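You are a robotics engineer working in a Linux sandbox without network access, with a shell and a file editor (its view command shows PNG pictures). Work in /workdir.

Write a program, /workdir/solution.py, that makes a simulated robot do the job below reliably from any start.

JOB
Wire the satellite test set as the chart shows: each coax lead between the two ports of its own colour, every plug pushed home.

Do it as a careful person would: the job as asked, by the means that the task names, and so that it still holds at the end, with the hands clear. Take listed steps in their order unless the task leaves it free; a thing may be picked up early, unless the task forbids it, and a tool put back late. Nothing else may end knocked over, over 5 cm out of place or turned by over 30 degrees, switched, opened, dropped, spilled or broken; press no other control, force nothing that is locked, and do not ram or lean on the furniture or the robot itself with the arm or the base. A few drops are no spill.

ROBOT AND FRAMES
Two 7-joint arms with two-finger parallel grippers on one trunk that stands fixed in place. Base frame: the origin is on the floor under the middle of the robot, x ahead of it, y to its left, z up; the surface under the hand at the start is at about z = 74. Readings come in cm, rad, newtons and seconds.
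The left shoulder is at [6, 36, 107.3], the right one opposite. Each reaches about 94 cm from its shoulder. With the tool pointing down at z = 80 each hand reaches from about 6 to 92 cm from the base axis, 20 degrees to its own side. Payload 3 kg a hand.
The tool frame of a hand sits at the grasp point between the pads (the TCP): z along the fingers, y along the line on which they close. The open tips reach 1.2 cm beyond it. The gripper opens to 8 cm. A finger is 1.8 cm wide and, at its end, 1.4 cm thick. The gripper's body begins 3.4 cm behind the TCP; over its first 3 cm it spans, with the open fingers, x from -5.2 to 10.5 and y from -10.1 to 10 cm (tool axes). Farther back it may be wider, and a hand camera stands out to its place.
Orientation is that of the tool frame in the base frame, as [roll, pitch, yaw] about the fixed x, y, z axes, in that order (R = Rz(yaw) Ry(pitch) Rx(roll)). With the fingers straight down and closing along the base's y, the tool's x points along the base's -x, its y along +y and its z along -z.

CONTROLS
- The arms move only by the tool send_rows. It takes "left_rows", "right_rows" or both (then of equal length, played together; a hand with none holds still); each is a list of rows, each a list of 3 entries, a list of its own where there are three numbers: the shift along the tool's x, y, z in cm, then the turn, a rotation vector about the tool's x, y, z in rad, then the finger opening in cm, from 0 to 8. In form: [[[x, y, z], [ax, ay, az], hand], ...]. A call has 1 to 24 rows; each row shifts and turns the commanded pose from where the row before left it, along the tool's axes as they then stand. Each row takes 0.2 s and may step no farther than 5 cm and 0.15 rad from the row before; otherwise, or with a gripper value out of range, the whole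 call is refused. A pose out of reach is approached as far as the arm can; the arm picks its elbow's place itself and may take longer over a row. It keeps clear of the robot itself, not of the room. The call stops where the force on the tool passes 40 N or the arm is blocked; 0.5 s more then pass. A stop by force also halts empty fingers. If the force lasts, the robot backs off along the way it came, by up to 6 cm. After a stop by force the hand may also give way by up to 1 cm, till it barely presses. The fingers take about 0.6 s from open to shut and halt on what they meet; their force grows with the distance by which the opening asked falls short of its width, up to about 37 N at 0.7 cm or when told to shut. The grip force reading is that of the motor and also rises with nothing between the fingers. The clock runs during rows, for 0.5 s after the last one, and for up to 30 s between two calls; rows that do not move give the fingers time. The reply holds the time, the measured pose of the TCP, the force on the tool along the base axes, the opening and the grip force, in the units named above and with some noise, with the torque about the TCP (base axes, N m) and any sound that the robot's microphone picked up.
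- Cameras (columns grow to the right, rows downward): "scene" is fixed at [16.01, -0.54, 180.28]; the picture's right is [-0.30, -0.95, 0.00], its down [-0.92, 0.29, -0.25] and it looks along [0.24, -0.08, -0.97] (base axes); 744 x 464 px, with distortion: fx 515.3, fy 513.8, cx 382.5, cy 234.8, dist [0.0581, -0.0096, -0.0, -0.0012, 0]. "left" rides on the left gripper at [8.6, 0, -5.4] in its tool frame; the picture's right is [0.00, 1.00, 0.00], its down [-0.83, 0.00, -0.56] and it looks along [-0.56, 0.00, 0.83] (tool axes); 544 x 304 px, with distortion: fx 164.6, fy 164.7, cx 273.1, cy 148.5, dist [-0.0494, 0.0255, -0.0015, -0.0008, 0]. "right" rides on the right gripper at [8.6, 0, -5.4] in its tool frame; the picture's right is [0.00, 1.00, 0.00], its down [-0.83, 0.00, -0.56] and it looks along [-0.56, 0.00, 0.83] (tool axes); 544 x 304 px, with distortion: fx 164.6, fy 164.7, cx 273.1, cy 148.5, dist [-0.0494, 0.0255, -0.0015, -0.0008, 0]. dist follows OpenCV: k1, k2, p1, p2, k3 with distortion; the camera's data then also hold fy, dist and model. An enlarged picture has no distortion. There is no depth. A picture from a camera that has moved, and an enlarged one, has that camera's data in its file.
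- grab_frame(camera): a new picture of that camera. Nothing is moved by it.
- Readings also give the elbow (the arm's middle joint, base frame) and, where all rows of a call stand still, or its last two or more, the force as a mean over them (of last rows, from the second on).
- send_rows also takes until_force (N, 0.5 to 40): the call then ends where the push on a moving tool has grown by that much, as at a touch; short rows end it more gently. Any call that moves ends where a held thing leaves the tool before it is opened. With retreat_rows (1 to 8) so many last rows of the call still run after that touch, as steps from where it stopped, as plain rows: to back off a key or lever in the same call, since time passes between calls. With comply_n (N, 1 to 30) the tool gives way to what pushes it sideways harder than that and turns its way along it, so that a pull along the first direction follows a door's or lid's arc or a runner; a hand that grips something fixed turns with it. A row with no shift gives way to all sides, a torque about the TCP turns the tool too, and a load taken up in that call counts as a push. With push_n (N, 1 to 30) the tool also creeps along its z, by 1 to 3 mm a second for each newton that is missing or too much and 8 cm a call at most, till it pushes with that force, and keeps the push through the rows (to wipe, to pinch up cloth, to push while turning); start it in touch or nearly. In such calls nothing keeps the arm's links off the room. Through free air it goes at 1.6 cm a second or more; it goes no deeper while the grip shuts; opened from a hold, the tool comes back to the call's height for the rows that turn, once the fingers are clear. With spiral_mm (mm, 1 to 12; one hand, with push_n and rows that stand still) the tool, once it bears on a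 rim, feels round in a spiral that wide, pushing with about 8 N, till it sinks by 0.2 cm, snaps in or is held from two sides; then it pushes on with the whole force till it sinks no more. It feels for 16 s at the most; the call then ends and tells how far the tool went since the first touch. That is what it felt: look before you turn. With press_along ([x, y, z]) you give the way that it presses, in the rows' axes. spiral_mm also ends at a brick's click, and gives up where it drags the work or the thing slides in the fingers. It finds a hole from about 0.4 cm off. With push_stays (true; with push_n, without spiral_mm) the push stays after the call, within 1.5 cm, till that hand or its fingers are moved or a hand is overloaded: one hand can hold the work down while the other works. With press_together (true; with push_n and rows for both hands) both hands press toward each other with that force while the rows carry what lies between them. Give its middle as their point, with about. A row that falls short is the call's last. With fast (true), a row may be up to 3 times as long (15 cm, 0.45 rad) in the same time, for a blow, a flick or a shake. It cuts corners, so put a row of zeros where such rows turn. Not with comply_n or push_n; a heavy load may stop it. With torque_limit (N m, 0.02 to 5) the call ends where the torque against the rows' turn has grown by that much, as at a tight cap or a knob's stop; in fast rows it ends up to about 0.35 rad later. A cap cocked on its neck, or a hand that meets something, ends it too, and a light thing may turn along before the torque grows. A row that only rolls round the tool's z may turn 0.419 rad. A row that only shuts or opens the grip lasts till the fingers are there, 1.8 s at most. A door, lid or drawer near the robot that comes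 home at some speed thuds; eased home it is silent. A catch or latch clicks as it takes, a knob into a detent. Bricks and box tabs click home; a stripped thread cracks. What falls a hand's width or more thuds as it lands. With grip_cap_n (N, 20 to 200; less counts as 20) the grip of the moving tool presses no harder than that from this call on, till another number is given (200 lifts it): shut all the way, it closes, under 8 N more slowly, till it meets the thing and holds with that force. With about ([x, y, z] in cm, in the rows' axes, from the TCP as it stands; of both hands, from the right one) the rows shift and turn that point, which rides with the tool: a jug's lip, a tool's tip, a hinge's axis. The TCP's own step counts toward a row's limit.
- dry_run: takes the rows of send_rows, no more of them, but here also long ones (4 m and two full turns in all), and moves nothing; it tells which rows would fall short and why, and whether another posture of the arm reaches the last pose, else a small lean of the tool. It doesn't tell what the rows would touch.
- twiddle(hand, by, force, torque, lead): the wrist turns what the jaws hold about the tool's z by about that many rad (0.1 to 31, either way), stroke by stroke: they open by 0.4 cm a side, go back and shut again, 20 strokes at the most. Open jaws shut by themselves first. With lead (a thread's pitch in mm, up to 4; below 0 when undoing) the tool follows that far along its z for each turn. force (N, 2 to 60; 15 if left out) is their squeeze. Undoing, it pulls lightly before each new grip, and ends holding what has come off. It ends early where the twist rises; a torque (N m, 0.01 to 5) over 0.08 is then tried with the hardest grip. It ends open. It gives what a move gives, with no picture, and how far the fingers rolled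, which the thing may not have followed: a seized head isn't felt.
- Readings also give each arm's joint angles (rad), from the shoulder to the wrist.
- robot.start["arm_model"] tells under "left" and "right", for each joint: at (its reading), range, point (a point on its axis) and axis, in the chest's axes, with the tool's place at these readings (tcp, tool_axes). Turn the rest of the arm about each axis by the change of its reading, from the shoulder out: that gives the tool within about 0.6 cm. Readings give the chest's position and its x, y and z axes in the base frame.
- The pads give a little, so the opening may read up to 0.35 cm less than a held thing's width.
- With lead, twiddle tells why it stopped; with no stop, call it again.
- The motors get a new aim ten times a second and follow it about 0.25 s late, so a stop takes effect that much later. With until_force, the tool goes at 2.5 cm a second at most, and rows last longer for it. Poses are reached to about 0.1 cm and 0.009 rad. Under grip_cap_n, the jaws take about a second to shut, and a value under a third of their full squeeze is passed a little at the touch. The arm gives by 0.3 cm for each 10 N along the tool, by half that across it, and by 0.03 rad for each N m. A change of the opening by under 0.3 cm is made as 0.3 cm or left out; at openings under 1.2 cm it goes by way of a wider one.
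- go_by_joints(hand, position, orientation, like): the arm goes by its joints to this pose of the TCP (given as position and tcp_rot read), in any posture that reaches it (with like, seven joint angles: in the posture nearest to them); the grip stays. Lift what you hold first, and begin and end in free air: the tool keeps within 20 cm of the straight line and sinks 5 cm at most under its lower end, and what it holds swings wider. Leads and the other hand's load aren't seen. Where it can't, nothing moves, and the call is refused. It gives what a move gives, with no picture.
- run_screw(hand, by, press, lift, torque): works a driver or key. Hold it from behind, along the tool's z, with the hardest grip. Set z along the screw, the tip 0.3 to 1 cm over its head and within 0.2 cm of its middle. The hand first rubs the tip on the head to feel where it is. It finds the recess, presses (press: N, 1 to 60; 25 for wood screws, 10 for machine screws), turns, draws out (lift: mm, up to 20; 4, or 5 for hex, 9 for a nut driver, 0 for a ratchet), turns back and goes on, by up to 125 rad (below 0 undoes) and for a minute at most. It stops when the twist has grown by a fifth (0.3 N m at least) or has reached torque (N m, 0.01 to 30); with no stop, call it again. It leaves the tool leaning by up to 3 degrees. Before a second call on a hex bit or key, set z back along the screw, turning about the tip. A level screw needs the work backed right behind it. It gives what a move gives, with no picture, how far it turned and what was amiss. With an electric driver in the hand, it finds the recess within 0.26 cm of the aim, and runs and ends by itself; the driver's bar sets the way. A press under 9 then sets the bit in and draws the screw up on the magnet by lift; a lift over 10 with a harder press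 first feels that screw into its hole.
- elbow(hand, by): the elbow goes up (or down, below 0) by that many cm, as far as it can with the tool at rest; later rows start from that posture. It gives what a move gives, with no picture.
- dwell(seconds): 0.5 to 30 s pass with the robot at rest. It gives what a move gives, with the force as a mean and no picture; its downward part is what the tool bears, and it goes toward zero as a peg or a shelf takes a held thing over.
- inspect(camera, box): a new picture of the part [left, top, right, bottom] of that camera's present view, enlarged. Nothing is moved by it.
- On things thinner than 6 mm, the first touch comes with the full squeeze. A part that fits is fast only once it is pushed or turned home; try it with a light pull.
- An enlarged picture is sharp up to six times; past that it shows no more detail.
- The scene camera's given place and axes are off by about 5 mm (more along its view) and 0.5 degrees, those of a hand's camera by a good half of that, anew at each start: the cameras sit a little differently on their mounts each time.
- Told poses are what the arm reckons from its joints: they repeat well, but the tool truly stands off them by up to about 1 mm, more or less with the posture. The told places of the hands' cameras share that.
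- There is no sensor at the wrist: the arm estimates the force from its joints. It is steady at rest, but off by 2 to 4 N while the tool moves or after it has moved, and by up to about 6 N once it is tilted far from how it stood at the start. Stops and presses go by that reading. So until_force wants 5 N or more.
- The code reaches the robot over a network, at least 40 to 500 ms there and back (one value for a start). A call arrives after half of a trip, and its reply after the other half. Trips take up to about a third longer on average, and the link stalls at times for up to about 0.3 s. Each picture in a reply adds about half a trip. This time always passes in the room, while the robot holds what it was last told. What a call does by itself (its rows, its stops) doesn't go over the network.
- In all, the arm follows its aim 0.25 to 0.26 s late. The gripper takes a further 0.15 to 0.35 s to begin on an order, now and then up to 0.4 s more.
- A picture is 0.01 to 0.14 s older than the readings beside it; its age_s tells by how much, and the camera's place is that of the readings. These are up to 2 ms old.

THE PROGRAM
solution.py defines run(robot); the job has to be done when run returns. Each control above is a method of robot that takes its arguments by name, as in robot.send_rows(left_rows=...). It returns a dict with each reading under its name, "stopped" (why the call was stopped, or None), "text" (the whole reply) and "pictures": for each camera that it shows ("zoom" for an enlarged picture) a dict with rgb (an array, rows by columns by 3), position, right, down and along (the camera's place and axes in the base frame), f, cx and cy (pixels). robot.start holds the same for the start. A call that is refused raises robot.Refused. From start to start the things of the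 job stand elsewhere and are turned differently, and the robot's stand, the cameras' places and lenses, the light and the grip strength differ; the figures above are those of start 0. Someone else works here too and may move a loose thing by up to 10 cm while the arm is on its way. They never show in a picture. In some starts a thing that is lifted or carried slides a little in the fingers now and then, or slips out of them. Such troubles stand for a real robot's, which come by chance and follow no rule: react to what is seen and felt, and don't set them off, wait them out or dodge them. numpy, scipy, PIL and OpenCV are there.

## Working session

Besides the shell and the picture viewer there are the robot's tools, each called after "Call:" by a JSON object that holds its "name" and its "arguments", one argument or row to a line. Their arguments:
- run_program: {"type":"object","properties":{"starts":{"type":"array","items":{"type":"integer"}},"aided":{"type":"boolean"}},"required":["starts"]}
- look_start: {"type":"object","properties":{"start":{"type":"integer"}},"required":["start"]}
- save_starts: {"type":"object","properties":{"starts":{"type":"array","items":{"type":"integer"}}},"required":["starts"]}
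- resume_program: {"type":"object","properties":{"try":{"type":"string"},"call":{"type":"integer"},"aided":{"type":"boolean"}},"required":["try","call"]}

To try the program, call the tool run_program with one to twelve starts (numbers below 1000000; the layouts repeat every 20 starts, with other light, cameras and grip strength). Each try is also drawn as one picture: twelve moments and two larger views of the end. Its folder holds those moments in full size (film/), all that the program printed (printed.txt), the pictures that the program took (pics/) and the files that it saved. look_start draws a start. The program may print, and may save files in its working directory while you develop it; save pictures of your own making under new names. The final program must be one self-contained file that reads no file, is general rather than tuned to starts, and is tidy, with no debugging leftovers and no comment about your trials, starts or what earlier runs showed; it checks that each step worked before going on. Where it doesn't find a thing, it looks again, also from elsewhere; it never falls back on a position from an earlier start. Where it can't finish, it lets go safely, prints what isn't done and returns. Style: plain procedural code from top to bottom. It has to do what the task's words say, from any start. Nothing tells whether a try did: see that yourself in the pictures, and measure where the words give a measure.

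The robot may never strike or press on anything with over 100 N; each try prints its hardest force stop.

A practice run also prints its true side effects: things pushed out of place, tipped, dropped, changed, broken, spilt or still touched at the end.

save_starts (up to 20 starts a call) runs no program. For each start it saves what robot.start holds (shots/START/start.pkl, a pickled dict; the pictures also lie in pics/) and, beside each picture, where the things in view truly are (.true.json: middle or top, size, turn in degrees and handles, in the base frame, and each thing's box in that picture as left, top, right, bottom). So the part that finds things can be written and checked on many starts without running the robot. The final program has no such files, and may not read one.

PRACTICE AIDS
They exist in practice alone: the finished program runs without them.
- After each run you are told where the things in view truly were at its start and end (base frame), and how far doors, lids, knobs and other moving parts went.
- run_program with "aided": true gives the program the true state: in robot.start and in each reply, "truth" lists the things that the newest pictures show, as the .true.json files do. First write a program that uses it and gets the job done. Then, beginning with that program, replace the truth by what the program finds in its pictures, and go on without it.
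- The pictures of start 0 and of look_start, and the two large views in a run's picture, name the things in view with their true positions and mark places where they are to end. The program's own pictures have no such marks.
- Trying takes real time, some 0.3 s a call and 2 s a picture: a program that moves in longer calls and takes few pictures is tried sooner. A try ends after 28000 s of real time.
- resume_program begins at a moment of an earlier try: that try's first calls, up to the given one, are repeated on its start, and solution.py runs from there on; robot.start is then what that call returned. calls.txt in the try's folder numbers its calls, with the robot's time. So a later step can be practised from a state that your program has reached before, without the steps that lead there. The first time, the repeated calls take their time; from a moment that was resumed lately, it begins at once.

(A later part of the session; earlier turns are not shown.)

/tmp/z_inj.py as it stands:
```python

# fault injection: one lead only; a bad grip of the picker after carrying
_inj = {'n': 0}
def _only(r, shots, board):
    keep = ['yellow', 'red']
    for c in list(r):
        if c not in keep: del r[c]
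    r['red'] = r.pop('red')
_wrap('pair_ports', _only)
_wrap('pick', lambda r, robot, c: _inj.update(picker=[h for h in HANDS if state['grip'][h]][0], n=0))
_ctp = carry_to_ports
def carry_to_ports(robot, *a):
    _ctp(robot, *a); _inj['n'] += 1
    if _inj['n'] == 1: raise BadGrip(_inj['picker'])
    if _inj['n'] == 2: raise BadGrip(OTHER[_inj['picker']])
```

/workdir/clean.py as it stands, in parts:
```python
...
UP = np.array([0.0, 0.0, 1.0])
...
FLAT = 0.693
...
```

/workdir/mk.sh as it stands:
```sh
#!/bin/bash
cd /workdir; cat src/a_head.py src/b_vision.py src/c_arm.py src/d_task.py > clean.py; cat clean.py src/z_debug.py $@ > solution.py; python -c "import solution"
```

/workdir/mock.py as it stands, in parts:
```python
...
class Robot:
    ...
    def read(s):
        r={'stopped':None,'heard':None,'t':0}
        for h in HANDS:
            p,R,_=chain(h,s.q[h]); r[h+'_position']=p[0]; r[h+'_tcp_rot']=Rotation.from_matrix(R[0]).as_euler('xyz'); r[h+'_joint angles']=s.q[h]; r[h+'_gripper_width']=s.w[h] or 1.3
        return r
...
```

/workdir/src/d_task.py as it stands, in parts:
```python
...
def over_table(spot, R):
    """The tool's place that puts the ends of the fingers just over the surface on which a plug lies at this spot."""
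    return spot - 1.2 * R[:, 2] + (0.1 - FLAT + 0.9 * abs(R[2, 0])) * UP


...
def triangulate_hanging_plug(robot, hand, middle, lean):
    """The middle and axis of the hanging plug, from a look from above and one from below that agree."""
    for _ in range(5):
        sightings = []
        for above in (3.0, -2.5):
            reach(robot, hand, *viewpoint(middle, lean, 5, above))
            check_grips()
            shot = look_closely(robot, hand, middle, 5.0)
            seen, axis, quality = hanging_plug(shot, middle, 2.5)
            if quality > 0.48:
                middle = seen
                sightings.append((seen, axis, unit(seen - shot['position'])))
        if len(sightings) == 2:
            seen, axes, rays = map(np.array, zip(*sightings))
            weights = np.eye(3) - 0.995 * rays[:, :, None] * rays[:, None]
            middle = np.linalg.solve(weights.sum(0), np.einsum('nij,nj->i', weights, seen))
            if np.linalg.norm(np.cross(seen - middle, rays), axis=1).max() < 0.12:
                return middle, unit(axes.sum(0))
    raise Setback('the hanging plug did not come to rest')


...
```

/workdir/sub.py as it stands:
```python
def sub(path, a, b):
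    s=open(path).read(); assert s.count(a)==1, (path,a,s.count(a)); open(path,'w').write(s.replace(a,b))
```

```bash
cd /workdir && grep -v "^\[.*hang " runs/026_start70/log.txt | cut -c1-210 | sed -n 1,200p | grep -n -E "plan pick|found|picked|SETBACK|send_rows|go_by|TIGHT|WIDTH|lying|tri " | cut -c1-220
```

```text
3:[9 11s] found red [([52.2, 23.2, 74.7], -115, 0.6), ([47.9, 25.2, 74.7], -114, 0.59)]
4:[9 11s] plan pick left [52.24 23.2  74.69] -50.0 lean -115 at [53.07 25.02 75.54] width 2.8
5:[11 20s] lying [52.23 23.31 74.69] -114
6:[15 26s] picked red [('left', 1.3)]
7:[25 50s] tri [ 49.08  30.01 100.28] tilt 3.5 az 71 
12:[35 69s] push right HOME lean 220.0 shoulder-aim [ 0.    0.03 -0.02] ahead/aside of found [ 0.17 -0.02] F [-1.5, -0.8, 1.4]
15:[44 86s] push left HOME lean 105.0 shoulder-aim [ 0.02 -0.   -0.02] ahead/aside of found [ 0.18 -0.02] F [-0.9, 0.0, 0.9]
16:[61 107s] found black [([66.2, 15.9, 74.7], -94, 0.48), ([71.0, 15.7, 74.7], -95, 0.36)]
17:[61 107s] plan pick left [66.23 15.86 74.69] -50.0 lean -94 at [66.35 17.86 75.54] width 2.8
18:[63 115s] lying [66.54 15.98 74.69] -90
19:[67 121s] picked black [('left', 1.3)]
20:[77 148s] tri [ 47.11  28.33 100.03] tilt 1.5 az 146 
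25:[87 167s] push right HOME lean 220.0 shoulder-aim [-0.02  0.02 -0.08] ahead/aside of found [ 0.19 -0.03] F [0.3, -1.1, 1.3]
28:[96 183s] push left HOME lean 100.0 shoulder-aim [-0.03  0.13 -0.02] ahead/aside of found [0.32 0.01] F [-1.4, 2.1, 1.3]
29:[103 190s] found yellow [([58.4, -26.9, 74.7], 68, 0.62), ([56.2, -25.5, 74.7], 62, 0.61)]
30:[103 190s] plan pick right [ 56.17 -25.54  74.69] shove lean -118 at [ 56.51 -23.01  75.49] width 0
31:[106 202s] lying [ 56.17 -25.5   74.69] 61
32:[108 204s]     send_rows right stopped in row 5e is now the measured one heard None F [0.4, 1.5, 0.5]
33:[114 213s] found yellow [([58.5, -26.9, 74.7], 68, 0.61), ([53.4, -29.6, 74.7], 33, 0.57)]
34:[114 213s] plan pick right [ 58.47 -26.9   74.69] -50.0 lean 68 at [ 57.72 -28.75  75.54] width 2.4
35:[116 220s] lying [ 58.47 -26.84  74.69] 67
36:[120 226s] picked yellow [('right', 1.32)]
37:[130 254s] tri [ 48.63 -30.72 100.34] tilt 2.6 az -109 
42:[140 272s] push right HOME lean 240.0 shoulder-aim [-0.06 -0.01  0.01] ahead/aside of found [ 0.23 -0.05] F [0.3, -1.3, 1.0]
45:[149 288s] push left HOME lean 110.0 shoulder-aim [ 0.03 -0.02 -0.  ] ahead/aside of found [ 0.16 -0.02] F [-1.9, 2.1, 2.6]
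46:[156 297s] found green [([36.7, 28.7, 74.7], -65, 0.68), ([41.0, 30.8, 74.7], -65, 0.67)]
47:[156 297s] plan pick left [41.   30.77 74.69] -50.0 lean -77 at [40.25 32.61 75.54] width 3.1999999999999997
48:[158 306s] lying [41.01 31.05 74.69] -65
49:[162 312s] picked green [('left', 1.3)]
50:[172 336s] tri [48.72 30.51 99.9 ] tilt 4.1 az 84 
55:[182 355s] push right MISSED lean 250.0 shoulder-aim [0.02 0.04 1.06] ahead/aside of found [0.15 0.  ] F [0.6, 1.6, -0.7]
56:[184 358s] push right MISSED lean 250.0 shoulder-aim [-0.03 -0.03  1.09] ahead/aside of found [ 0.41 -0.02] F [0.1, 0.9, 1.5]
57:[186 362s] push right HOME lean 250.0 shoulder-aim [-0.07  0.01  0.04] ahead/aside of found [ 0.03 -0.07] F [-0.8, -1.4, -0.2]
60:[195 378s] push left HOME lean 105.0 shoulder-aim [ 0.02 -0.01  0.04] ahead/aside of found [ 0.17 -0.02] F [0.0, 0.1, 1.1]
61:[202 386s] found white [([42.7, -27.4, 74.7], 124, 0.69), ([48.0, -28.9, 74.7], 138, 0.28)]
62:[202 386s] plan pick right [ 42.69 -27.43  74.69] -50.0 lean 124 at [ 43.82 -29.08  75.54] width 2.4
63:[204 394s] lying [ 42.71 -27.26  74.69] 124
64:[208 400s] picked white [('right', 1.3)]
65:[218 424s] tri [ 48.08 -29.74 100.24] tilt 2.0 az -159 
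70:[228 442s] push right HOME lean 240.0 shoulder-aim [-0.1  -0.09 -0.03] ahead/aside of found [ 0.32 -0.04] F [-1.4, -2.3, 0.8]
71:[233 450s]     WIDTH left 1.39 -> 1.32 in go_by_joints left
74:[237 459s] push left HOME lean 115.0 shoulder-aim [-0.01  0.1   0.02] ahead/aside of found [ 0.29 -0.03] F [1.4, 1.6, 2.1]
```

```bash
cd /workdir && grep -E "grip|port|push" runs/026_start54/log.txt | cut -c1-220
```

```text
[29 54s] grip left angle 40.8 side -0.7 behind 2.11 beside 0.68 y 0.01 w 1.3 roll 2 q 0.68 tilt 4.3 az -78 
[30 54s] grip right angle 46.2 side -0.3 behind 2.15 beside 0.58 y 0.04 w 1.34 roll 11 q 0.69 tilt 0.7 az -103 
[32 58s] port [54.66 -2.04 77.77] off [0.19 0.16 0.07] q 0.52
[33 58s] grip right angle 47.7 side -0.2 behind 2.20 beside 0.50 y 0.05 w 1.34 roll 10 q 0.68 tilt 1.6 az -132 
[35 64s] push right HOME lean 220.0 shoulder-aim [-0.02 -0.03 -0.08] ahead/aside of found [0.23 0.01] F [-0.5, 0.5, 1.1]
[41 74s] port [48.15 11.29 80.16] off [ 0.25  0.11 -0.04] q 0.73
[42 74s] grip left angle 41.2 side -0.2 behind 2.10 beside 0.65 y 0.03 w 1.3 roll 2 q 0.66 tilt 0.7 az 47 
[44 80s] push left HOME lean 100.0 shoulder-aim [0.02 0.03 0.02] ahead/aside of found [ 0.21 -0.03] F [0.2, -1.0, -0.8]
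[75 140s] grip left angle 41.8 side -0.3 behind 2.12 beside 0.67 y 0.01 w 1.3 roll 2 q 0.77 tilt 3.0 az -76 
[76 140s] grip right angle 42.9 side 0.1 behind 2.13 beside 0.74 y 0.01 w 1.3 roll 2 q 0.76 tilt 2.3 az 39 
[78 143s] port [54.68 -5.71 77.82] off [0.2  0.09 0.12] q 0.62
[79 143s] grip right angle 42.8 side 0.1 behind 2.12 beside 0.64 y 0.02 w 1.3 roll 1 q 0.73 tilt 0.1 az -110 
[81 148s] push right MISSED lean 265.0 shoulder-aim [0.09 0.03 1.09] ahead/aside of found [0.15 0.08] F [0.8, 1.2, 1.6]
[83 151s] push right MISSED lean 265.0 shoulder-aim [-0.07  0.06  1.07] ahead/aside of found [ 0.31 -0.08] F [-1.3, 3.1, 1.7]
[85 154s] push right MISSED lean 265.0 shoulder-aim [0.   0.05 1.  ] ahead/aside of found [-0.04 -0.  ] F [-0.4, 1.9, 0.7]
[88 157s] port [54.69 -5.68 77.85] off [0.22 0.12 0.15] q 0.62
[89 157s] grip right angle 48.6 side 0.4 behind 2.04 beside 0.57 y 0.02 w 1.3 roll 1 q 0.73 tilt 5.7 az -97 
[91 163s] push right HOME lean 265.0 shoulder-aim [ 0.    0.05 -0.05] ahead/aside of found [ 0.14 -0.  ] F [-1.2, 4.2, 0.8]
[97 172s] port [55.35 11.35 80.15] off [ 0.25  0.14 -0.05] q 0.71
[98 172s] grip left angle 40.5 side 0.0 behind 2.21 beside 0.65 y 0.05 w 1.3 roll 2 q 0.76 tilt 1.2 az -61 
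[100 178s] push left HOME lean 100.0 shoulder-aim [ 0.03 -0.05 -0.04] ahead/aside of found [ 0.14 -0.02] F [-1.4, -0.5, 0.1]
[127 231s] grip left angle 46.2 side -0.4 behind 1.98 beside 0.44 y -0.03 w 1.39 roll 22 q 0.58 tilt 1.2 az 137 
[128 231s] grip right angle 40.8 side 0.3 behind 2.08 beside 0.69 y 0.04 w 1.3 roll 0 q 0.65 tilt 4.2 az 70 
[130 235s] port [54.71 -9.25 77.76] off [0.22 0.15 0.06] q 0.67
[131 235s] grip right angle 40.3 side -0.0 behind 2.06 beside 0.75 y 0.01 w 1.3 roll 1 q 0.61 tilt 0.7 az 29 
[133 241s] push right HOME lean 240.0 shoulder-aim [-0.02  0.    0.03] ahead/aside of found [ 0.2  -0.02] F [0.5, 1.4, 0.5]
[139 250s] port [44.59 11.29 80.16] off [ 0.3   0.12 -0.04] q 0.65
[140 250s] grip left angle 46.3 side -0.4 behind 1.91 beside 0.54 y 0.02 w 1.39 roll -21 q 0.59 tilt 0.2 az 102 
[142 257s] push left HOME lean 110.0 shoulder-aim [-0.01  0.    0.01] ahead/aside of found [0.19 0.01] F [-0.8, -1.3, -1.0]
[169 311s] grip left angle 43.0 side 0.1 behind 1.97 beside 0.65 y 0.02 w 1.32 roll 3 q 0.52 tilt 2.3 az -75 
[170 311s] grip right angle 46.8 side -0.4 behind 2.07 beside 0.56 y 0.05 w 1.36 roll 14 q 0.67 tilt 1.6 az -94 
[172 316s] port [ 54.71 -12.86  77.82] off [0.21 0.14 0.12] q 0.61
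[173 316s] grip right angle 42.4 side -0.2 behind 2.07 beside 0.56 y 0.06 w 1.36 roll 14 q 0.63 tilt 4.5 az 74 
[175 321s] push right MISSED lean 250.0 shoulder-aim [0.   0.03 1.02] ahead/aside of found [ 0.16 -0.01] F [0.3, 3.4, 0.8]
[177 324s] push right MISSED lean 250.0 shoulder-aim [0.06 0.01 0.92] ahead/aside of found [0.34 0.06] F [0.4, 3.7, 1.7]
[179 328s] push right STUCK lean 250.0 shoulder-aim [-0.    0.13  0.72] ahead/aside of found [-0.11 -0.05] F [-0.4, 2.9, 2.8]
[182 330s] port [ 54.67 -12.88  77.84] off [0.17 0.12 0.14] q 0.62
[183 330s] grip right angle 57.0 side -0.2 behind 1.65 beside 0.75 y 0.09 w 1.32 roll 6 q 0.62 tilt 14.7 az -110 
[185 333s] port [ 54.7  -12.88  77.86] off [0.2  0.12 0.16] q 0.51
[186 333s] grip right angle 56.7 side -0.6 behind 1.59 beside 0.85 y 0.07 w 1.32 roll 6 q 0.61 tilt 0.5 az 37 
[188 339s] push right MISSED lean 250.0 shoulder-aim [-0.1   0.02  1.08] ahead/aside of found [ 0.2 -0.1] F [0.3, 2.8, -0.7]
[190 342s] push right MISSED lean 250.0 shoulder-aim [ 0.03 -0.    1.1 ] ahead/aside of found [0.54 0.03] F [-0.1, 2.0, 0.4]
[192 346s] push right HOME lean 250.0 shoulder-aim [-0.   -0.02 -0.03] ahead/aside of found [-0.15  0.  ] F [0.0, 1.7, -0.5]
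[198 356s] port [51.77 11.35 80.19] off [ 0.27  0.16 -0.01] q 0.68
[199 356s] grip left angle 43.4 side 0.6 behind 1.98 beside 0.63 y -0.03 w 1.32 roll 2 q 0.67 tilt 0.3 az 68 
[201 362s] push left HOME lean 105.0 shoulder-aim [ 0.06 -0.    0.  ] ahead/aside of found [ 0.17 -0.05] F [-2.1, -1.4, 0.3]
[230 419s] grip left angle 46.3 side 0.5 behind 2.02 beside 0.69 y -0.06 w 1.3 roll 2 q 0.66 tilt 1.3 az 110 
[231 419s] grip right angle 41.9 side 0.0 behind 2.06 beside 0.65 y 0.04 w 1.3 roll 1 q 0.46 tilt 3.0 az 55 
[233 424s] port [ 50.71 -12.86  77.76] off [0.21 0.15 0.06] q 0.67
[234 424s] grip right angle 41.6 side -0.2 behind 2.04 beside 0.68 y 0.02 w 1.3 roll 1 q 0.58 tilt 0.6 az 66 
[236 429s] push right HOME lean 240.0 shoulder-aim [-0.04 -0.05  0.01] ahead/aside of found [ 0.25 -0.01] F [1.2, 2.3, 2.8]
[242 440s] port [38.93 -1.57 78.13] off [0.26 0.08 0.03] q 0.56
[243 440s] grip left angle 47.5 side 0.3 behind 2.05 beside 0.64 y -0.03 w 1.3 roll 3 q 0.71 tilt 1.5 az 120 
[245 444s] push left MISSED lean 115.0 shoulder-aim [ 0.03 -0.01  1.11] ahead/aside of found [ 0.17 -0.03] F [-1.8, -2.0, -1.1]
[247 448s] push left HOME lean 115.0 shoulder-aim [0.04 0.05 0.04] ahead/aside of found [ 0.39 -0.06] F [-1.5, -0.7, 1.6]
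```

```bash
cd /workdir && sed -n 100,116p runs/026_start70/calls.txt | cut -c1-400; echo; grep -E "plan pick|found|picked|SETBACK|send_rows|go_by|TIGHT|WIDTH|lying" runs/026_start50/log.txt | cut -c1-200; ls runs/026_start70 | head -20; ls runs/026_start70/film
```

```text
100 190.2 s go_by_joints
101 191.0 s grab_frame
102 192.4 s grab_frame
103 193.6 s inspect
104 198.6 s go_by_joints
105 202.0 s go_by_joints
106 202.2 s inspect
107 203.9 s send_rows
108 205.8 s send_rows
109 208.7 s send_rows
110 210.2 s send_rows
111 213.0 s go_by_joints
112 213.1 s grab_frame
113 214.2 s grab_frame
114 215.4 s inspect
115 220.3 s go_by_joints
116 220.5 s inspect

[9 9s] found red [([52.0, 23.2, 74.7], -117, 0.56), ([47.8, 25.2, 74.7], -114, 0.54)]
[9 9s] plan pick left [51.98 23.24 74.69] -50.0 lean -117 at [52.9  25.02 75.54] width 2.8
[11 18s] lying [52.18 23.39 74.69] -114
[15 24s] picked red [('left', 1.29)]
[39 70s] push right HOME lean 220.0 shoulder-aim [-0.01  0.01 -0.02] ahead/aside of found [ 0.19 -0.01] F [4.5, -1.1, 1.7]
[47 80s]     TIGHT send_rows left link 0 -0.1 gap 28.3 room 0.45 [-0.77  0.78  1.27  2.46  1.47 -0.12 -2.57]
[48 82s]     TIGHT send_rows left link 0 0.9 gap 29.7 room 0.49 [-0.71  0.78  1.19  2.39  1.71 -0.08 -2.83]
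[48 85s] push left HOME lean 105.0 shoulder-aim [0.02 0.01 0.02] ahead/aside of found [ 0.2  -0.02] F [-4.1, 4.8, 0.3]
[49 85s]     TIGHT send_rows left link 0 0.8 gap 29.5 room 0.48 [-0.71  0.78  1.19  2.39  1.7  -0.09 -2.82]
[65 108s] found black [([66.2, 15.9, 74.7], -94, 0.45), ([70.9, 15.7, 74.7], -94, 0.4)]
[65 108s] plan pick left [66.17 15.87 74.69] -50.0 lean -94 at [66.31 17.86 75.54] width 2.8
[67 115s] lying [66.51 16.11 74.69] -89
[71 121s] picked black [('left', 1.29)]
[91 163s] push right HOME lean 265.0 shoulder-aim [ 0.07  0.12 -0.02] ahead/aside of found [0.06 0.06] F [0.8, 1.1, -0.8]
[100 178s] push left HOME lean 100.0 shoulder-aim [ 0.05 -0.06  0.03] ahead/aside of found [ 0.12 -0.04] F [-2.3, 1.7, 0.7]
[107 184s] found yellow [([58.1, -26.8, 74.7], 68, 0.64), ([55.8, -25.5, 74.7], 62, 0.63)]
[107 184s] plan pick right [ 55.8  -25.51  74.69] shove lean -118 at [ 56.15 -22.98  75.49] width 0
[109 193s] lying [ 56.08 -25.55  74.69] 61
[117 202s] found yellow [([58.1, -26.8, 74.7], 68, 0.63), ([53.1, -29.5, 74.7], 33, 0.56)]
[117 202s] plan pick right [ 58.08 -26.85  74.69] -50.0 lean 68 at [ 57.32 -28.7   75.54] width 2.0
[119 210s] lying [ 58.43 -26.7   74.69] 67
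[123 216s] picked yellow [('right', 1.32)]
[143 260s] push right HOME lean 240.0 shoulder-aim [-0.    0.    0.08] ahead/aside of found [ 0.19 -0.  ] F [3.1, -2.4, 0.9]
[152 276s] push left HOME lean 105.0 shoulder-aim [-0.1   0.12 -0.02] ahead/aside of found [0.33 0.07] F [-3.8, 2.9, 0.9]
[155 278s]     TIGHT send_rows left link 3 0.8 gap 30.2 room 0.21 [ 1.19 -0.49 -0.78  2.81  1.1   0.3  -1.95]
[159 284s] found green [([36.6, 28.8, 74.7], -65, 0.65), ([40.9, 30.8, 74.7], -65, 0.64)]
[159 284s] plan pick left [40.92 30.83 74.69] -50.0 lean -77 at [40.16 32.68 75.54] width 3.1999999999999997
[161 293s] lying [40.95 31.07 74.69] -65
[165 298s] picked green [('left', 1.29)]
[185 341s] push right HOME lean 250.0 shoulder-aim [0.   0.12 0.  ] ahead/aside of found [ 0.08 -0.04] F [0.8, -0.5, -0.2]
[194 355s] push left HOME lean 100.0 shoulder-aim [ 0.05 -0.02  0.04] ahead/aside of found [ 0.16 -0.04] F [-2.6, 3.1, -2.8]
[201 362s] found white [([41.1, -27.4, 74.7], 120, 0.73), ([46.3, -27.0, 74.7], 126, 0.52)]
[201 362s] plan pick right [ 41.13 -27.43  74.69] -50.0 lean 120 at [ 42.13 -29.16  75.54] width 2.8
[203 370s] lying [ 41.29 -27.26  74.69] 120
[207 376s] picked white [('right', 1.32)]
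[227 415s] push right HOME lean 240.0 shoulder-aim [-0.02 -0.03  0.06] ahead/aside of found [0.23 0.  ] F [3.1, 2.7, -1.6]
[236 430s] push left HOME lean 115.0 shoulder-aim [-0.01  0.03  0.06] ahead/aside of found [ 0.23 -0.  ] F [-1.6, 4.2, -0.3]
calls.txt
d_021_hang.pkl
d_023_hang.pkl
d_025_hang.pkl
d_029_grip.pkl
d_030_grip.pkl
d_032_port.pkl
d_033_grip.pkl
d_041_port.pkl
d_042_grip.pkl
d_073_hang.pkl
d_075_hang.pkl
d_077_hang.pkl
d_081_grip.pkl
d_082_grip.pkl
d_084_port.pkl
d_085_grip.pkl
d_093_port.pkl
d_094_grip.pkl
d_126_hang.pkl
00_0s.png
01_25s.png
02_50s.png
03_76s.png
04_99s.png
05_134s.png
06_167s.png
07_210s.png
08_266s.png
09_334s.png
10_394s.png
11_470s.png
```

```bash
cd /workdir && grep -h -E "send_rows|go_by" runs/02[0-6]*/log.txt | grep -v -E "TIGHT|WIDTH" | cut -c1-200 | head -30; python - <<'E'
import pickle,glob
for f in sorted(glob.glob('/workdir/runs/026_start70/*'))[-12:]: print(f)
E
cat runs/026_start70/printed.txt
```

```text
[48 93s]     send_rows right stopped in row 2e is now the measured one heard None F [-2.0, -3.0, -1.2]
[47 80s]     send_rows right stopped in row 3e is now the measured one heard None F [-0.6, 2.6, -1.2]
[202 371s] REFUSED go_by_joints it found no way there; nothing moved
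[202 371s] REFUSED go_by_joints it found no way there; nothing moved
[55 87s]     send_rows right stopped in row 1e is now the measured one heard None F [2.7, 1.7, -2.8]
[141 257s] REFUSED go_by_joints it found no way there; nothing moved
[15 28s] REFUSED go_by_joints it found no way there; nothing moved
[193 338s] REFUSED go_by_joints it found no way there; nothing moved
[372 672s]     send_rows left stopped in row 4far along as the tool got heard None F [1.3, 2.0, 3.7]
[383 691s]     send_rows left stopped in row 3far along as the tool got heard None F [-0.8, 1.4, 0.2]
[394 713s]     send_rows left stopped in row 4far along as the tool got heard None F [-2.1, 0.2, 2.7]
[405 729s]     send_rows left stopped in row 4far along as the tool got heard None F [-1.2, 1.7, 3.1]
[151 298s] REFUSED go_by_joints it found no way there; nothing moved
[82 160s] REFUSED go_by_joints it found no way there; nothing moved
[107 187s]     send_rows right stopped in row 4far along as the tool got heard None F [2.5, 1.1, -1.1]
[118 205s]     send_rows right stopped in row 4far along as the tool got heard None F [2.2, 0.4, -2.6]
[129 223s]     send_rows right stopped in row 4far along as the tool got heard None F [3.4, 0.8, -1.5]
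[140 241s]     send_rows right stopped in row 5far along as the tool got heard None F [3.4, 0.5, -1.1]
[15 22s] REFUSED go_by_joints it found no way there; nothing moved
[15 28s] REFUSED go_by_joints it found no way there; nothing moved
[186 390s] REFUSED go_by_joints it found no way there; nothing moved
[52 94s] REFUSED go_by_joints it found no way there; nothing moved
[127 237s]     send_rows right NoneNone heard thud F [-0.2, -0.9, 0.0]
[131 243s] REFUSED go_by_joints it found no way there; nothing moved
[180 327s]     send_rows right stopped in row 6far along as the tool got heard None F [0.9, 2.1, 1.8]
[186 335s]     send_rows right stopped in row 4far along as the tool got heard None F [1.6, 0.9, 4.3]
[197 351s]     send_rows right stopped in row 6far along as the tool got heard None F [-1.3, 2.6, 2.4]
[203 359s]     send_rows right stopped in row 3far along as the tool got heard None F [2.0, 1.9, 1.5]
[214 379s]     send_rows right stopped in row 6far along as the tool got heard None F [0.8, 0.4, 6.1]
[220 387s]     send_rows right stopped in row 4far along as the tool got heard None F [0.1, 0.5, 4.6]
/workdir/runs/026_start70/o_225_port.png
/workdir/runs/026_start70/o_226_grip.png
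/workdir/runs/026_start70/o_234_port.png
/workdir/runs/026_start70/o_235_grip.png
/workdir/runs/026_start70/pics
/workdir/runs/026_start70/printed.txt
/workdir/runs/026_start70/s_004.pkl
/workdir/runs/026_start70/s_048.pkl
/workdir/runs/026_start70/s_100.pkl
/workdir/runs/026_start70/s_153.pkl
/workdir/runs/026_start70/s_199.pkl
/workdir/runs/026_start70/solution.py
[182 355s] push right MISSED lean 250.0 shoulder-aim [0.02 0.04 1.06] ahead/aside of found [0.15 0.  ] F [0.6, 1.6, -0.7]
[184 358s] push right MISSED lean 250.0 shoulder-aim [-0.03 -0.03  1.09] ahead/aside of found [ 0.41 -0.02] F [0.1, 0.9, 
[233 450s]     WIDTH left 1.39 -> 1.32 in go_by_joints left
[251 467s] home 10 real 1158 Fri Dec 25 16:25:13 2026
```

View /workdir/runs/026_start70/film.png

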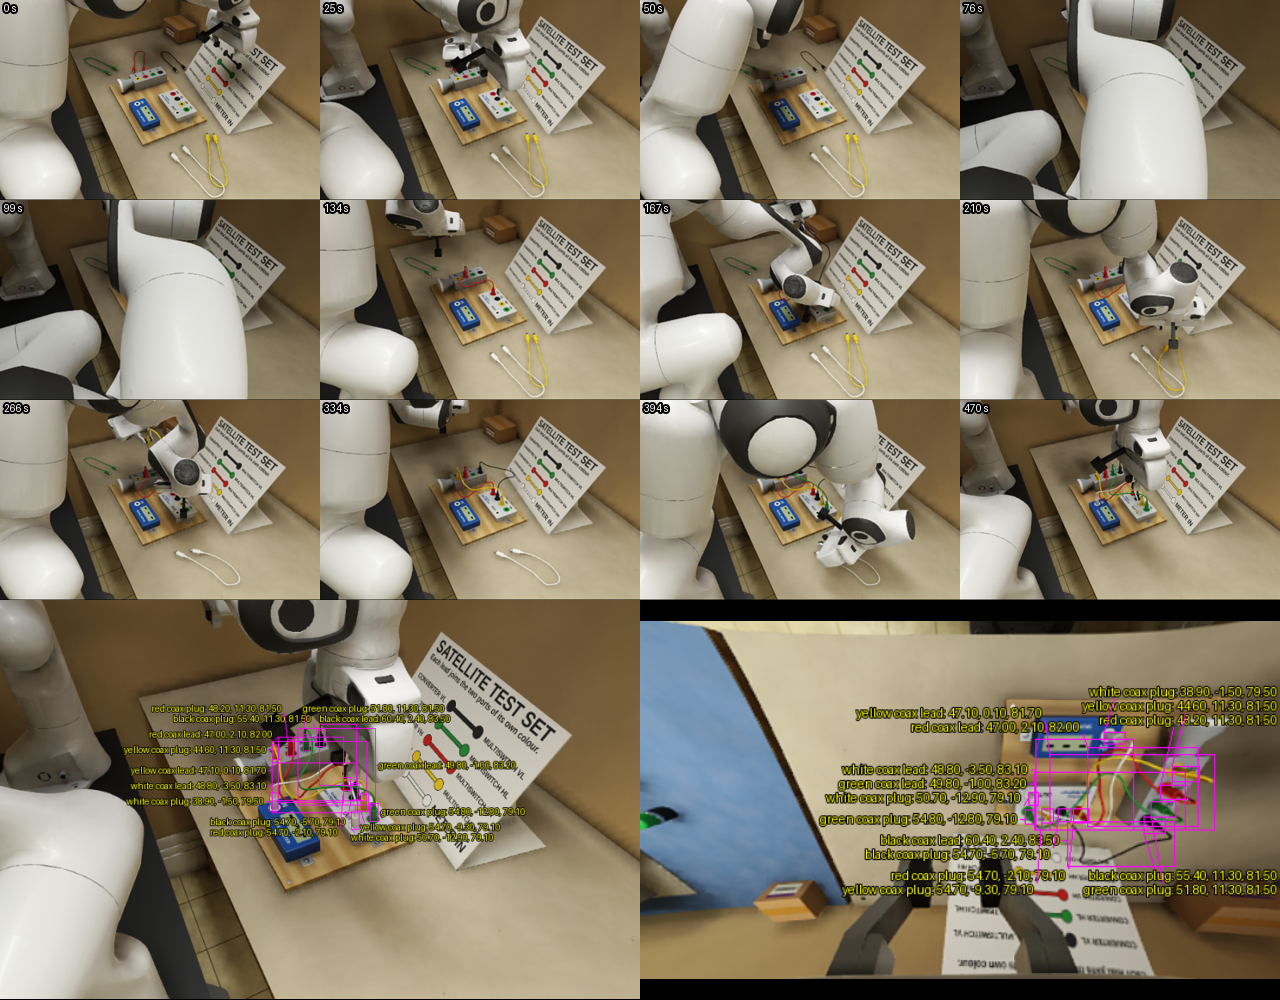

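```bash
cd /workdir && cat > t37.py <<'E'
import re,glob,numpy as np
rows=[]
for f in sorted(glob.glob('runs/02[26]_start*/log.txt')):
    L=open(f).read().split('\n'); last=None; prev=None
    for l in L:
        m=re.search(r'grip (\w+) angle ([\d.-]+) side ([\d.-]+) behind ([\d.]+) beside ([\d.-]+) y ([\d.-]+) w ([\d.]+) roll ([\d-]+) q ([\d.]+) tilt ([\d.]+)',l)
        if m: last=[float(v) for v in m.groups()[1:]]; first=True
        m=re.search(r'port \[(.*?)\] off \[(.*?)\]',l)
        if m: off=[float(v) for v in m.group(2).split()]
        m=re.search(r'push (\w+) (\w+) lean ([\d.]+) shoulder-aim \[(.*?)\] ahead/aside of found \[(.*?)\]',l)
        if m:
            a=[float(v) for v in m.group(5).split()]; s=[float(v) for v in m.group(4).split()]
            rows.append((f[5:16],m.group(1),m.group(2),float(m.group(3)),a[0],a[1],s[2],first,last,off)); first=False
print(len(rows), sum(r[7] for r in rows), sum(r[7] and r[2]!='HOME' for r in rows))
for h in ('left','right'):
    for lean in sorted({r[3] for r in rows if r[1]==h}):
        R=[r for r in rows if r[1]==h and r[3]==lean]
        H=np.array([r[4:6] for r in R if r[2]=='HOME'])
        print(h,lean,'first',sum(r[7] for r in R),'first missed',sum(r[7] and r[2]!='HOME' for r in R),'home mean',H.mean(0).round(2),'sd',H.std(0).round(2))
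for i,r in enumerate(rows):
    if r[2]!='HOME' or not r[7]: print(r[0],r[1],r[2],r[3],r[4:7],'FIRST' if r[7] else '', (r[8], r[9][2]) if r[7] else '')
E
python t37.py
```

```text
215 195 14
left 100.0 first 13 first missed 0 home mean [0.16 0.  ] sd [0.06 0.04]
left 105.0 first 47 first missed 1 home mean [ 0.2 -0. ] sd [0.05 0.04]
left 110.0 first 12 first missed 1 home mean [ 0.17 -0.01] sd [0.07 0.02]
left 115.0 first 12 first missed 2 home mean [ 0.24 -0.  ] sd [0.06 0.04]
left 120.0 first 12 first missed 3 home mean [ 0.25 -0.01] sd [0.05 0.04]
right 220.0 first 33 first missed 2 home mean [0.18 0.01] sd [0.06 0.03]
right 225.0 first 2 first missed 0 home mean [ 0.16 -0.01] sd [0.01 0.03]
right 235.0 first 9 first missed 0 home mean [0.21 0.02] sd [0.06 0.04]
right 240.0 first 34 first missed 1 home mean [0.21 0.01] sd [0.05 0.03]
right 245.0 first 5 first missed 0 home mean [0.19 0.01] sd [0.05 0.03]
right 250.0 first 8 first missed 3 home mean [0.08 0.  ] sd [0.1  0.04]
right 255.0 first 2 first missed 0 home mean [0.17 0.02] sd [0.01 0.  ]
right 265.0 first 6 first missed 1 home mean [0.12 0.01] sd [0.03 0.03]
022_start44 left MISSED 105.0 (0.23, 0.01, 1.04) FIRST ([43.1, -0.3, 1.96, 0.67, -0.07, 1.31, 4.0, 0.63, 2.9], -0.08)
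022_start44 left HOME 105.0 (0.42, -0.0, -0.05)  
022_start49 right MISSED 220.0 (0.23, -0.06, 0.97) FIRST ([48.9, -0.4, 2.13, 0.63, -0.07, 1.29, 1.0, 0.74, 2.5], 0.1)
022_start49 right HOME 220.0 (0.38, -0.01, -0.09)  
022_start49 left MISSED 120.0 (0.2, 0.06, 1.12) FIRST ([46.8, -0.1, 2.04, 0.48, 0.05, 1.39, -19.0, 0.63, 2.2], 0.05)
022_start49 left HOME 120.0 (0.36, 0.04, -0.01)  
026_start53 right MISSED 240.0 (0.26, 0.04, 0.89) FIRST ([50.9, 0.6, 2.11, 0.45, -0.11, 1.39, -1.0, 0.67, 3.3], 0.19)
026_start53 right MISSED 240.0 (0.35, 0.0, 0.85)  
026_start53 right MISSED 240.0 (-0.04, 0.06, 0.88)  
026_start53 left MISSED 115.0 (0.21, -0.01, 1.01) FIRST ([49.1, -0.1, 2.06, 0.32, -0.17, 1.39, 15.0, 0.6, 0.8], -0.0)
026_start53 left HOME 115.0 (0.28, -0.0, -0.03)  
026_start54 right MISSED 265.0 (0.15, 0.08, 1.09) FIRST ([42.8, 0.1, 2.12, 0.64, 0.02, 1.3, 1.0, 0.73, 0.1], 0.12)
026_start54 right MISSED 265.0 (0.31, -0.08, 1.07)  
026_start54 right MISSED 265.0 (-0.04, -0.0, 1.0)  
026_start54 right MISSED 250.0 (0.16, -0.01, 1.02) FIRST ([42.4, -0.2, 2.07, 0.56, 0.06, 1.36, 14.0, 0.63, 4.5], 0.12)
026_start54 right MISSED 250.0 (0.34, 0.06, 0.92)  
026_start54 right STUCK 250.0 (-0.11, -0.05, 0.72)  
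026_start54 right MISSED 250.0 (0.2, -0.1, 1.08) FIRST ([56.7, -0.6, 1.59, 0.85, 0.07, 1.32, 6.0, 0.61, 0.5], 0.16)
026_start54 right MISSED 250.0 (0.54, 0.03, 1.1)  
026_start54 right HOME 250.0 (-0.15, 0.0, -0.03)  
026_start54 left MISSED 115.0 (0.17, -0.03, 1.11) FIRST ([47.5, 0.3, 2.05, 0.64, -0.03, 1.3, 3.0, 0.71, 1.5], 0.03)
026_start54 left HOME 115.0 (0.39, -0.06, 0.04)  
026_start57 left MISSED 110.0 (0.27, -0.08, 1.14) FIRST ([42.3, -0.0, 1.9, 0.9, -0.11, 1.32, -1.0, 0.64, 0.4], -0.15)
026_start57 left MISSED 110.0 (0.27, 0.04, 1.11)  
026_start57 left HOME 110.0 (-0.03, -0.01, 0.07)  
026_start58 right MISSED 220.0 (0.23, -0.01, 0.93) FIRST ([47.8, -0.3, 2.02, 0.48, 0.02, 1.4, 18.0, 0.65, 0.9], 0.08)
026_start58 right HOME 220.0 (0.32, 0.04, -0.11)  
026_start58 left MISSED 120.0 (0.27, -0.03, 1.05) FIRST ([47.6, 0.3, 2.08, 0.52, 0.01, 1.33, 5.0, 0.73, 2.5], 0.08)
026_start58 left HOME 120.0 (0.29, -0.04, 0.01)  
026_start67 left MISSED 120.0 (0.24, -0.05, 1.08) FIRST ([46.8, -0.2, 2.07, 0.48, 0.0, 1.36, -16.0, 0.68, 2.4], 0.1)
026_start67 left HOME 120.0 (0.33, -0.01, 0.0)  
026_start70 right MISSED 250.0 (0.15, 0.0, 1.06) FIRST ([42.4, 0.0, 2.11, 0.56, -0.02, 1.32, -2.0, 0.69, 4.3], 0.1)
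026_start70 right MISSED 250.0 (0.41, -0.02, 1.09)  
026_start70 right HOME 250.0 (0.03, -0.07, 0.04)  
```

```bash
cd /workdir && cat >> t37.py <<'E'
print()
# each measurement with the place where the plug finally went home
D=[]
for i,r in enumerate(rows):
    if r[7]:
        j=i
        while j+1<len(rows) and not rows[j+1][7]: j+=1
        if rows[j][2]=='HOME': D.append((r,rows[j][4]))
y=np.array([d[1] for d in D])
F={'angle':[d[0][8][0]-44 for d in D],'behind':[d[0][8][2]-2.05 for d in D],'beside':[d[0][8][3]-.65 for d in D],'w':[d[0][8][5]-1.3 for d in D],
   'portz':[d[0][9][2] for d in D],'right':[d[0][1]=='right' for d in D],'lean':[abs(d[0][3]-180) for d in D],'q':[d[0][8][7] for d in D]}
print(len(y),y.mean(),y.std())
for k,v in F.items(): print(k,np.corrcoef(np.array(v,float),y)[0,1].round(2),np.std(np.array(v,float)).round(3))
for ks in (['angle'],['beside'],['angle','beside'],['angle','beside','behind'],['angle','lean'],['angle','beside','lean'],list(F)):
    X=np.column_stack([np.ones(len(y))]+[np.array(F[k],float) for k in ks]); c=np.linalg.lstsq(X,y,rcond=None)[0]
    res=y-X@c; print(ks,c.round(3),res.std().round(3),(abs(res)>0.12).sum(), (abs(y-.19)>0.12).sum())
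import collections
S=collections.defaultdict(list)
X=np.column_stack([np.ones(len(y))]+[np.array(F[k],float) for k in ['angle','lean']]); res=y-X@np.linalg.lstsq(X,y,rcond=None)[0]
for d,e in zip(D,res): S[d[0][0],d[0][1]].append(e)
print('between',np.std([np.mean(v) for v in S.values()]),'within',np.mean([np.std(v,ddof=1) for v in S.values() if len(v)>2]))
E
python t37.py | tail -20
```

```text
026_start70 right MISSED 250.0 (0.41, -0.02, 1.09)  
026_start70 right HOME 250.0 (0.03, -0.07, 0.04)  

192 0.19182291666666665 0.06744063667275384
angle -0.05 2.806
behind 0.07 0.093
beside -0.22 0.118
w 0.08 0.025
portz -0.11 0.077
right -0.16 0.5
lean -0.09 13.166
q -0.16 0.062
['angle'] [ 0.192 -0.001] 0.067 15 14
['beside'] [ 0.198 -0.124] 0.066 11 14
['angle', 'beside'] [ 0.199 -0.004 -0.16 ] 0.065 11 14
['angle', 'beside', 'behind'] [ 0.199 -0.004 -0.159  0.007] 0.065 11 14
['angle', 'lean'] [ 0.229 -0.002 -0.001] 0.067 16 14
['angle', 'beside', 'lean'] [ 0.244 -0.005 -0.166 -0.001] 0.065 15 14
['angle', 'behind', 'beside', 'w', 'portz', 'right', 'lean', 'q'] [ 0.464 -0.005  0.01  -0.146  0.036 -0.037 -0.043 -0.002 -0.187] 0.061 12 14
between 0.031182109261747387 within 0.0598530405993381
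```

```bash
cd /workdir && python - <<'E'
from sub import sub
sub('src/d_task.py', "(0.1 - FLAT + 0.9 * abs(R[2, 0])) * UP", "(0.25 - FLAT + 0.9 * abs(R[2, 0])) * UP")
sub('src/d_task.py', "if quality > 0.48:", "if quality > 0.45:")
E
./mk.sh /tmp/z_inj.py
```

```text
(no output)
```

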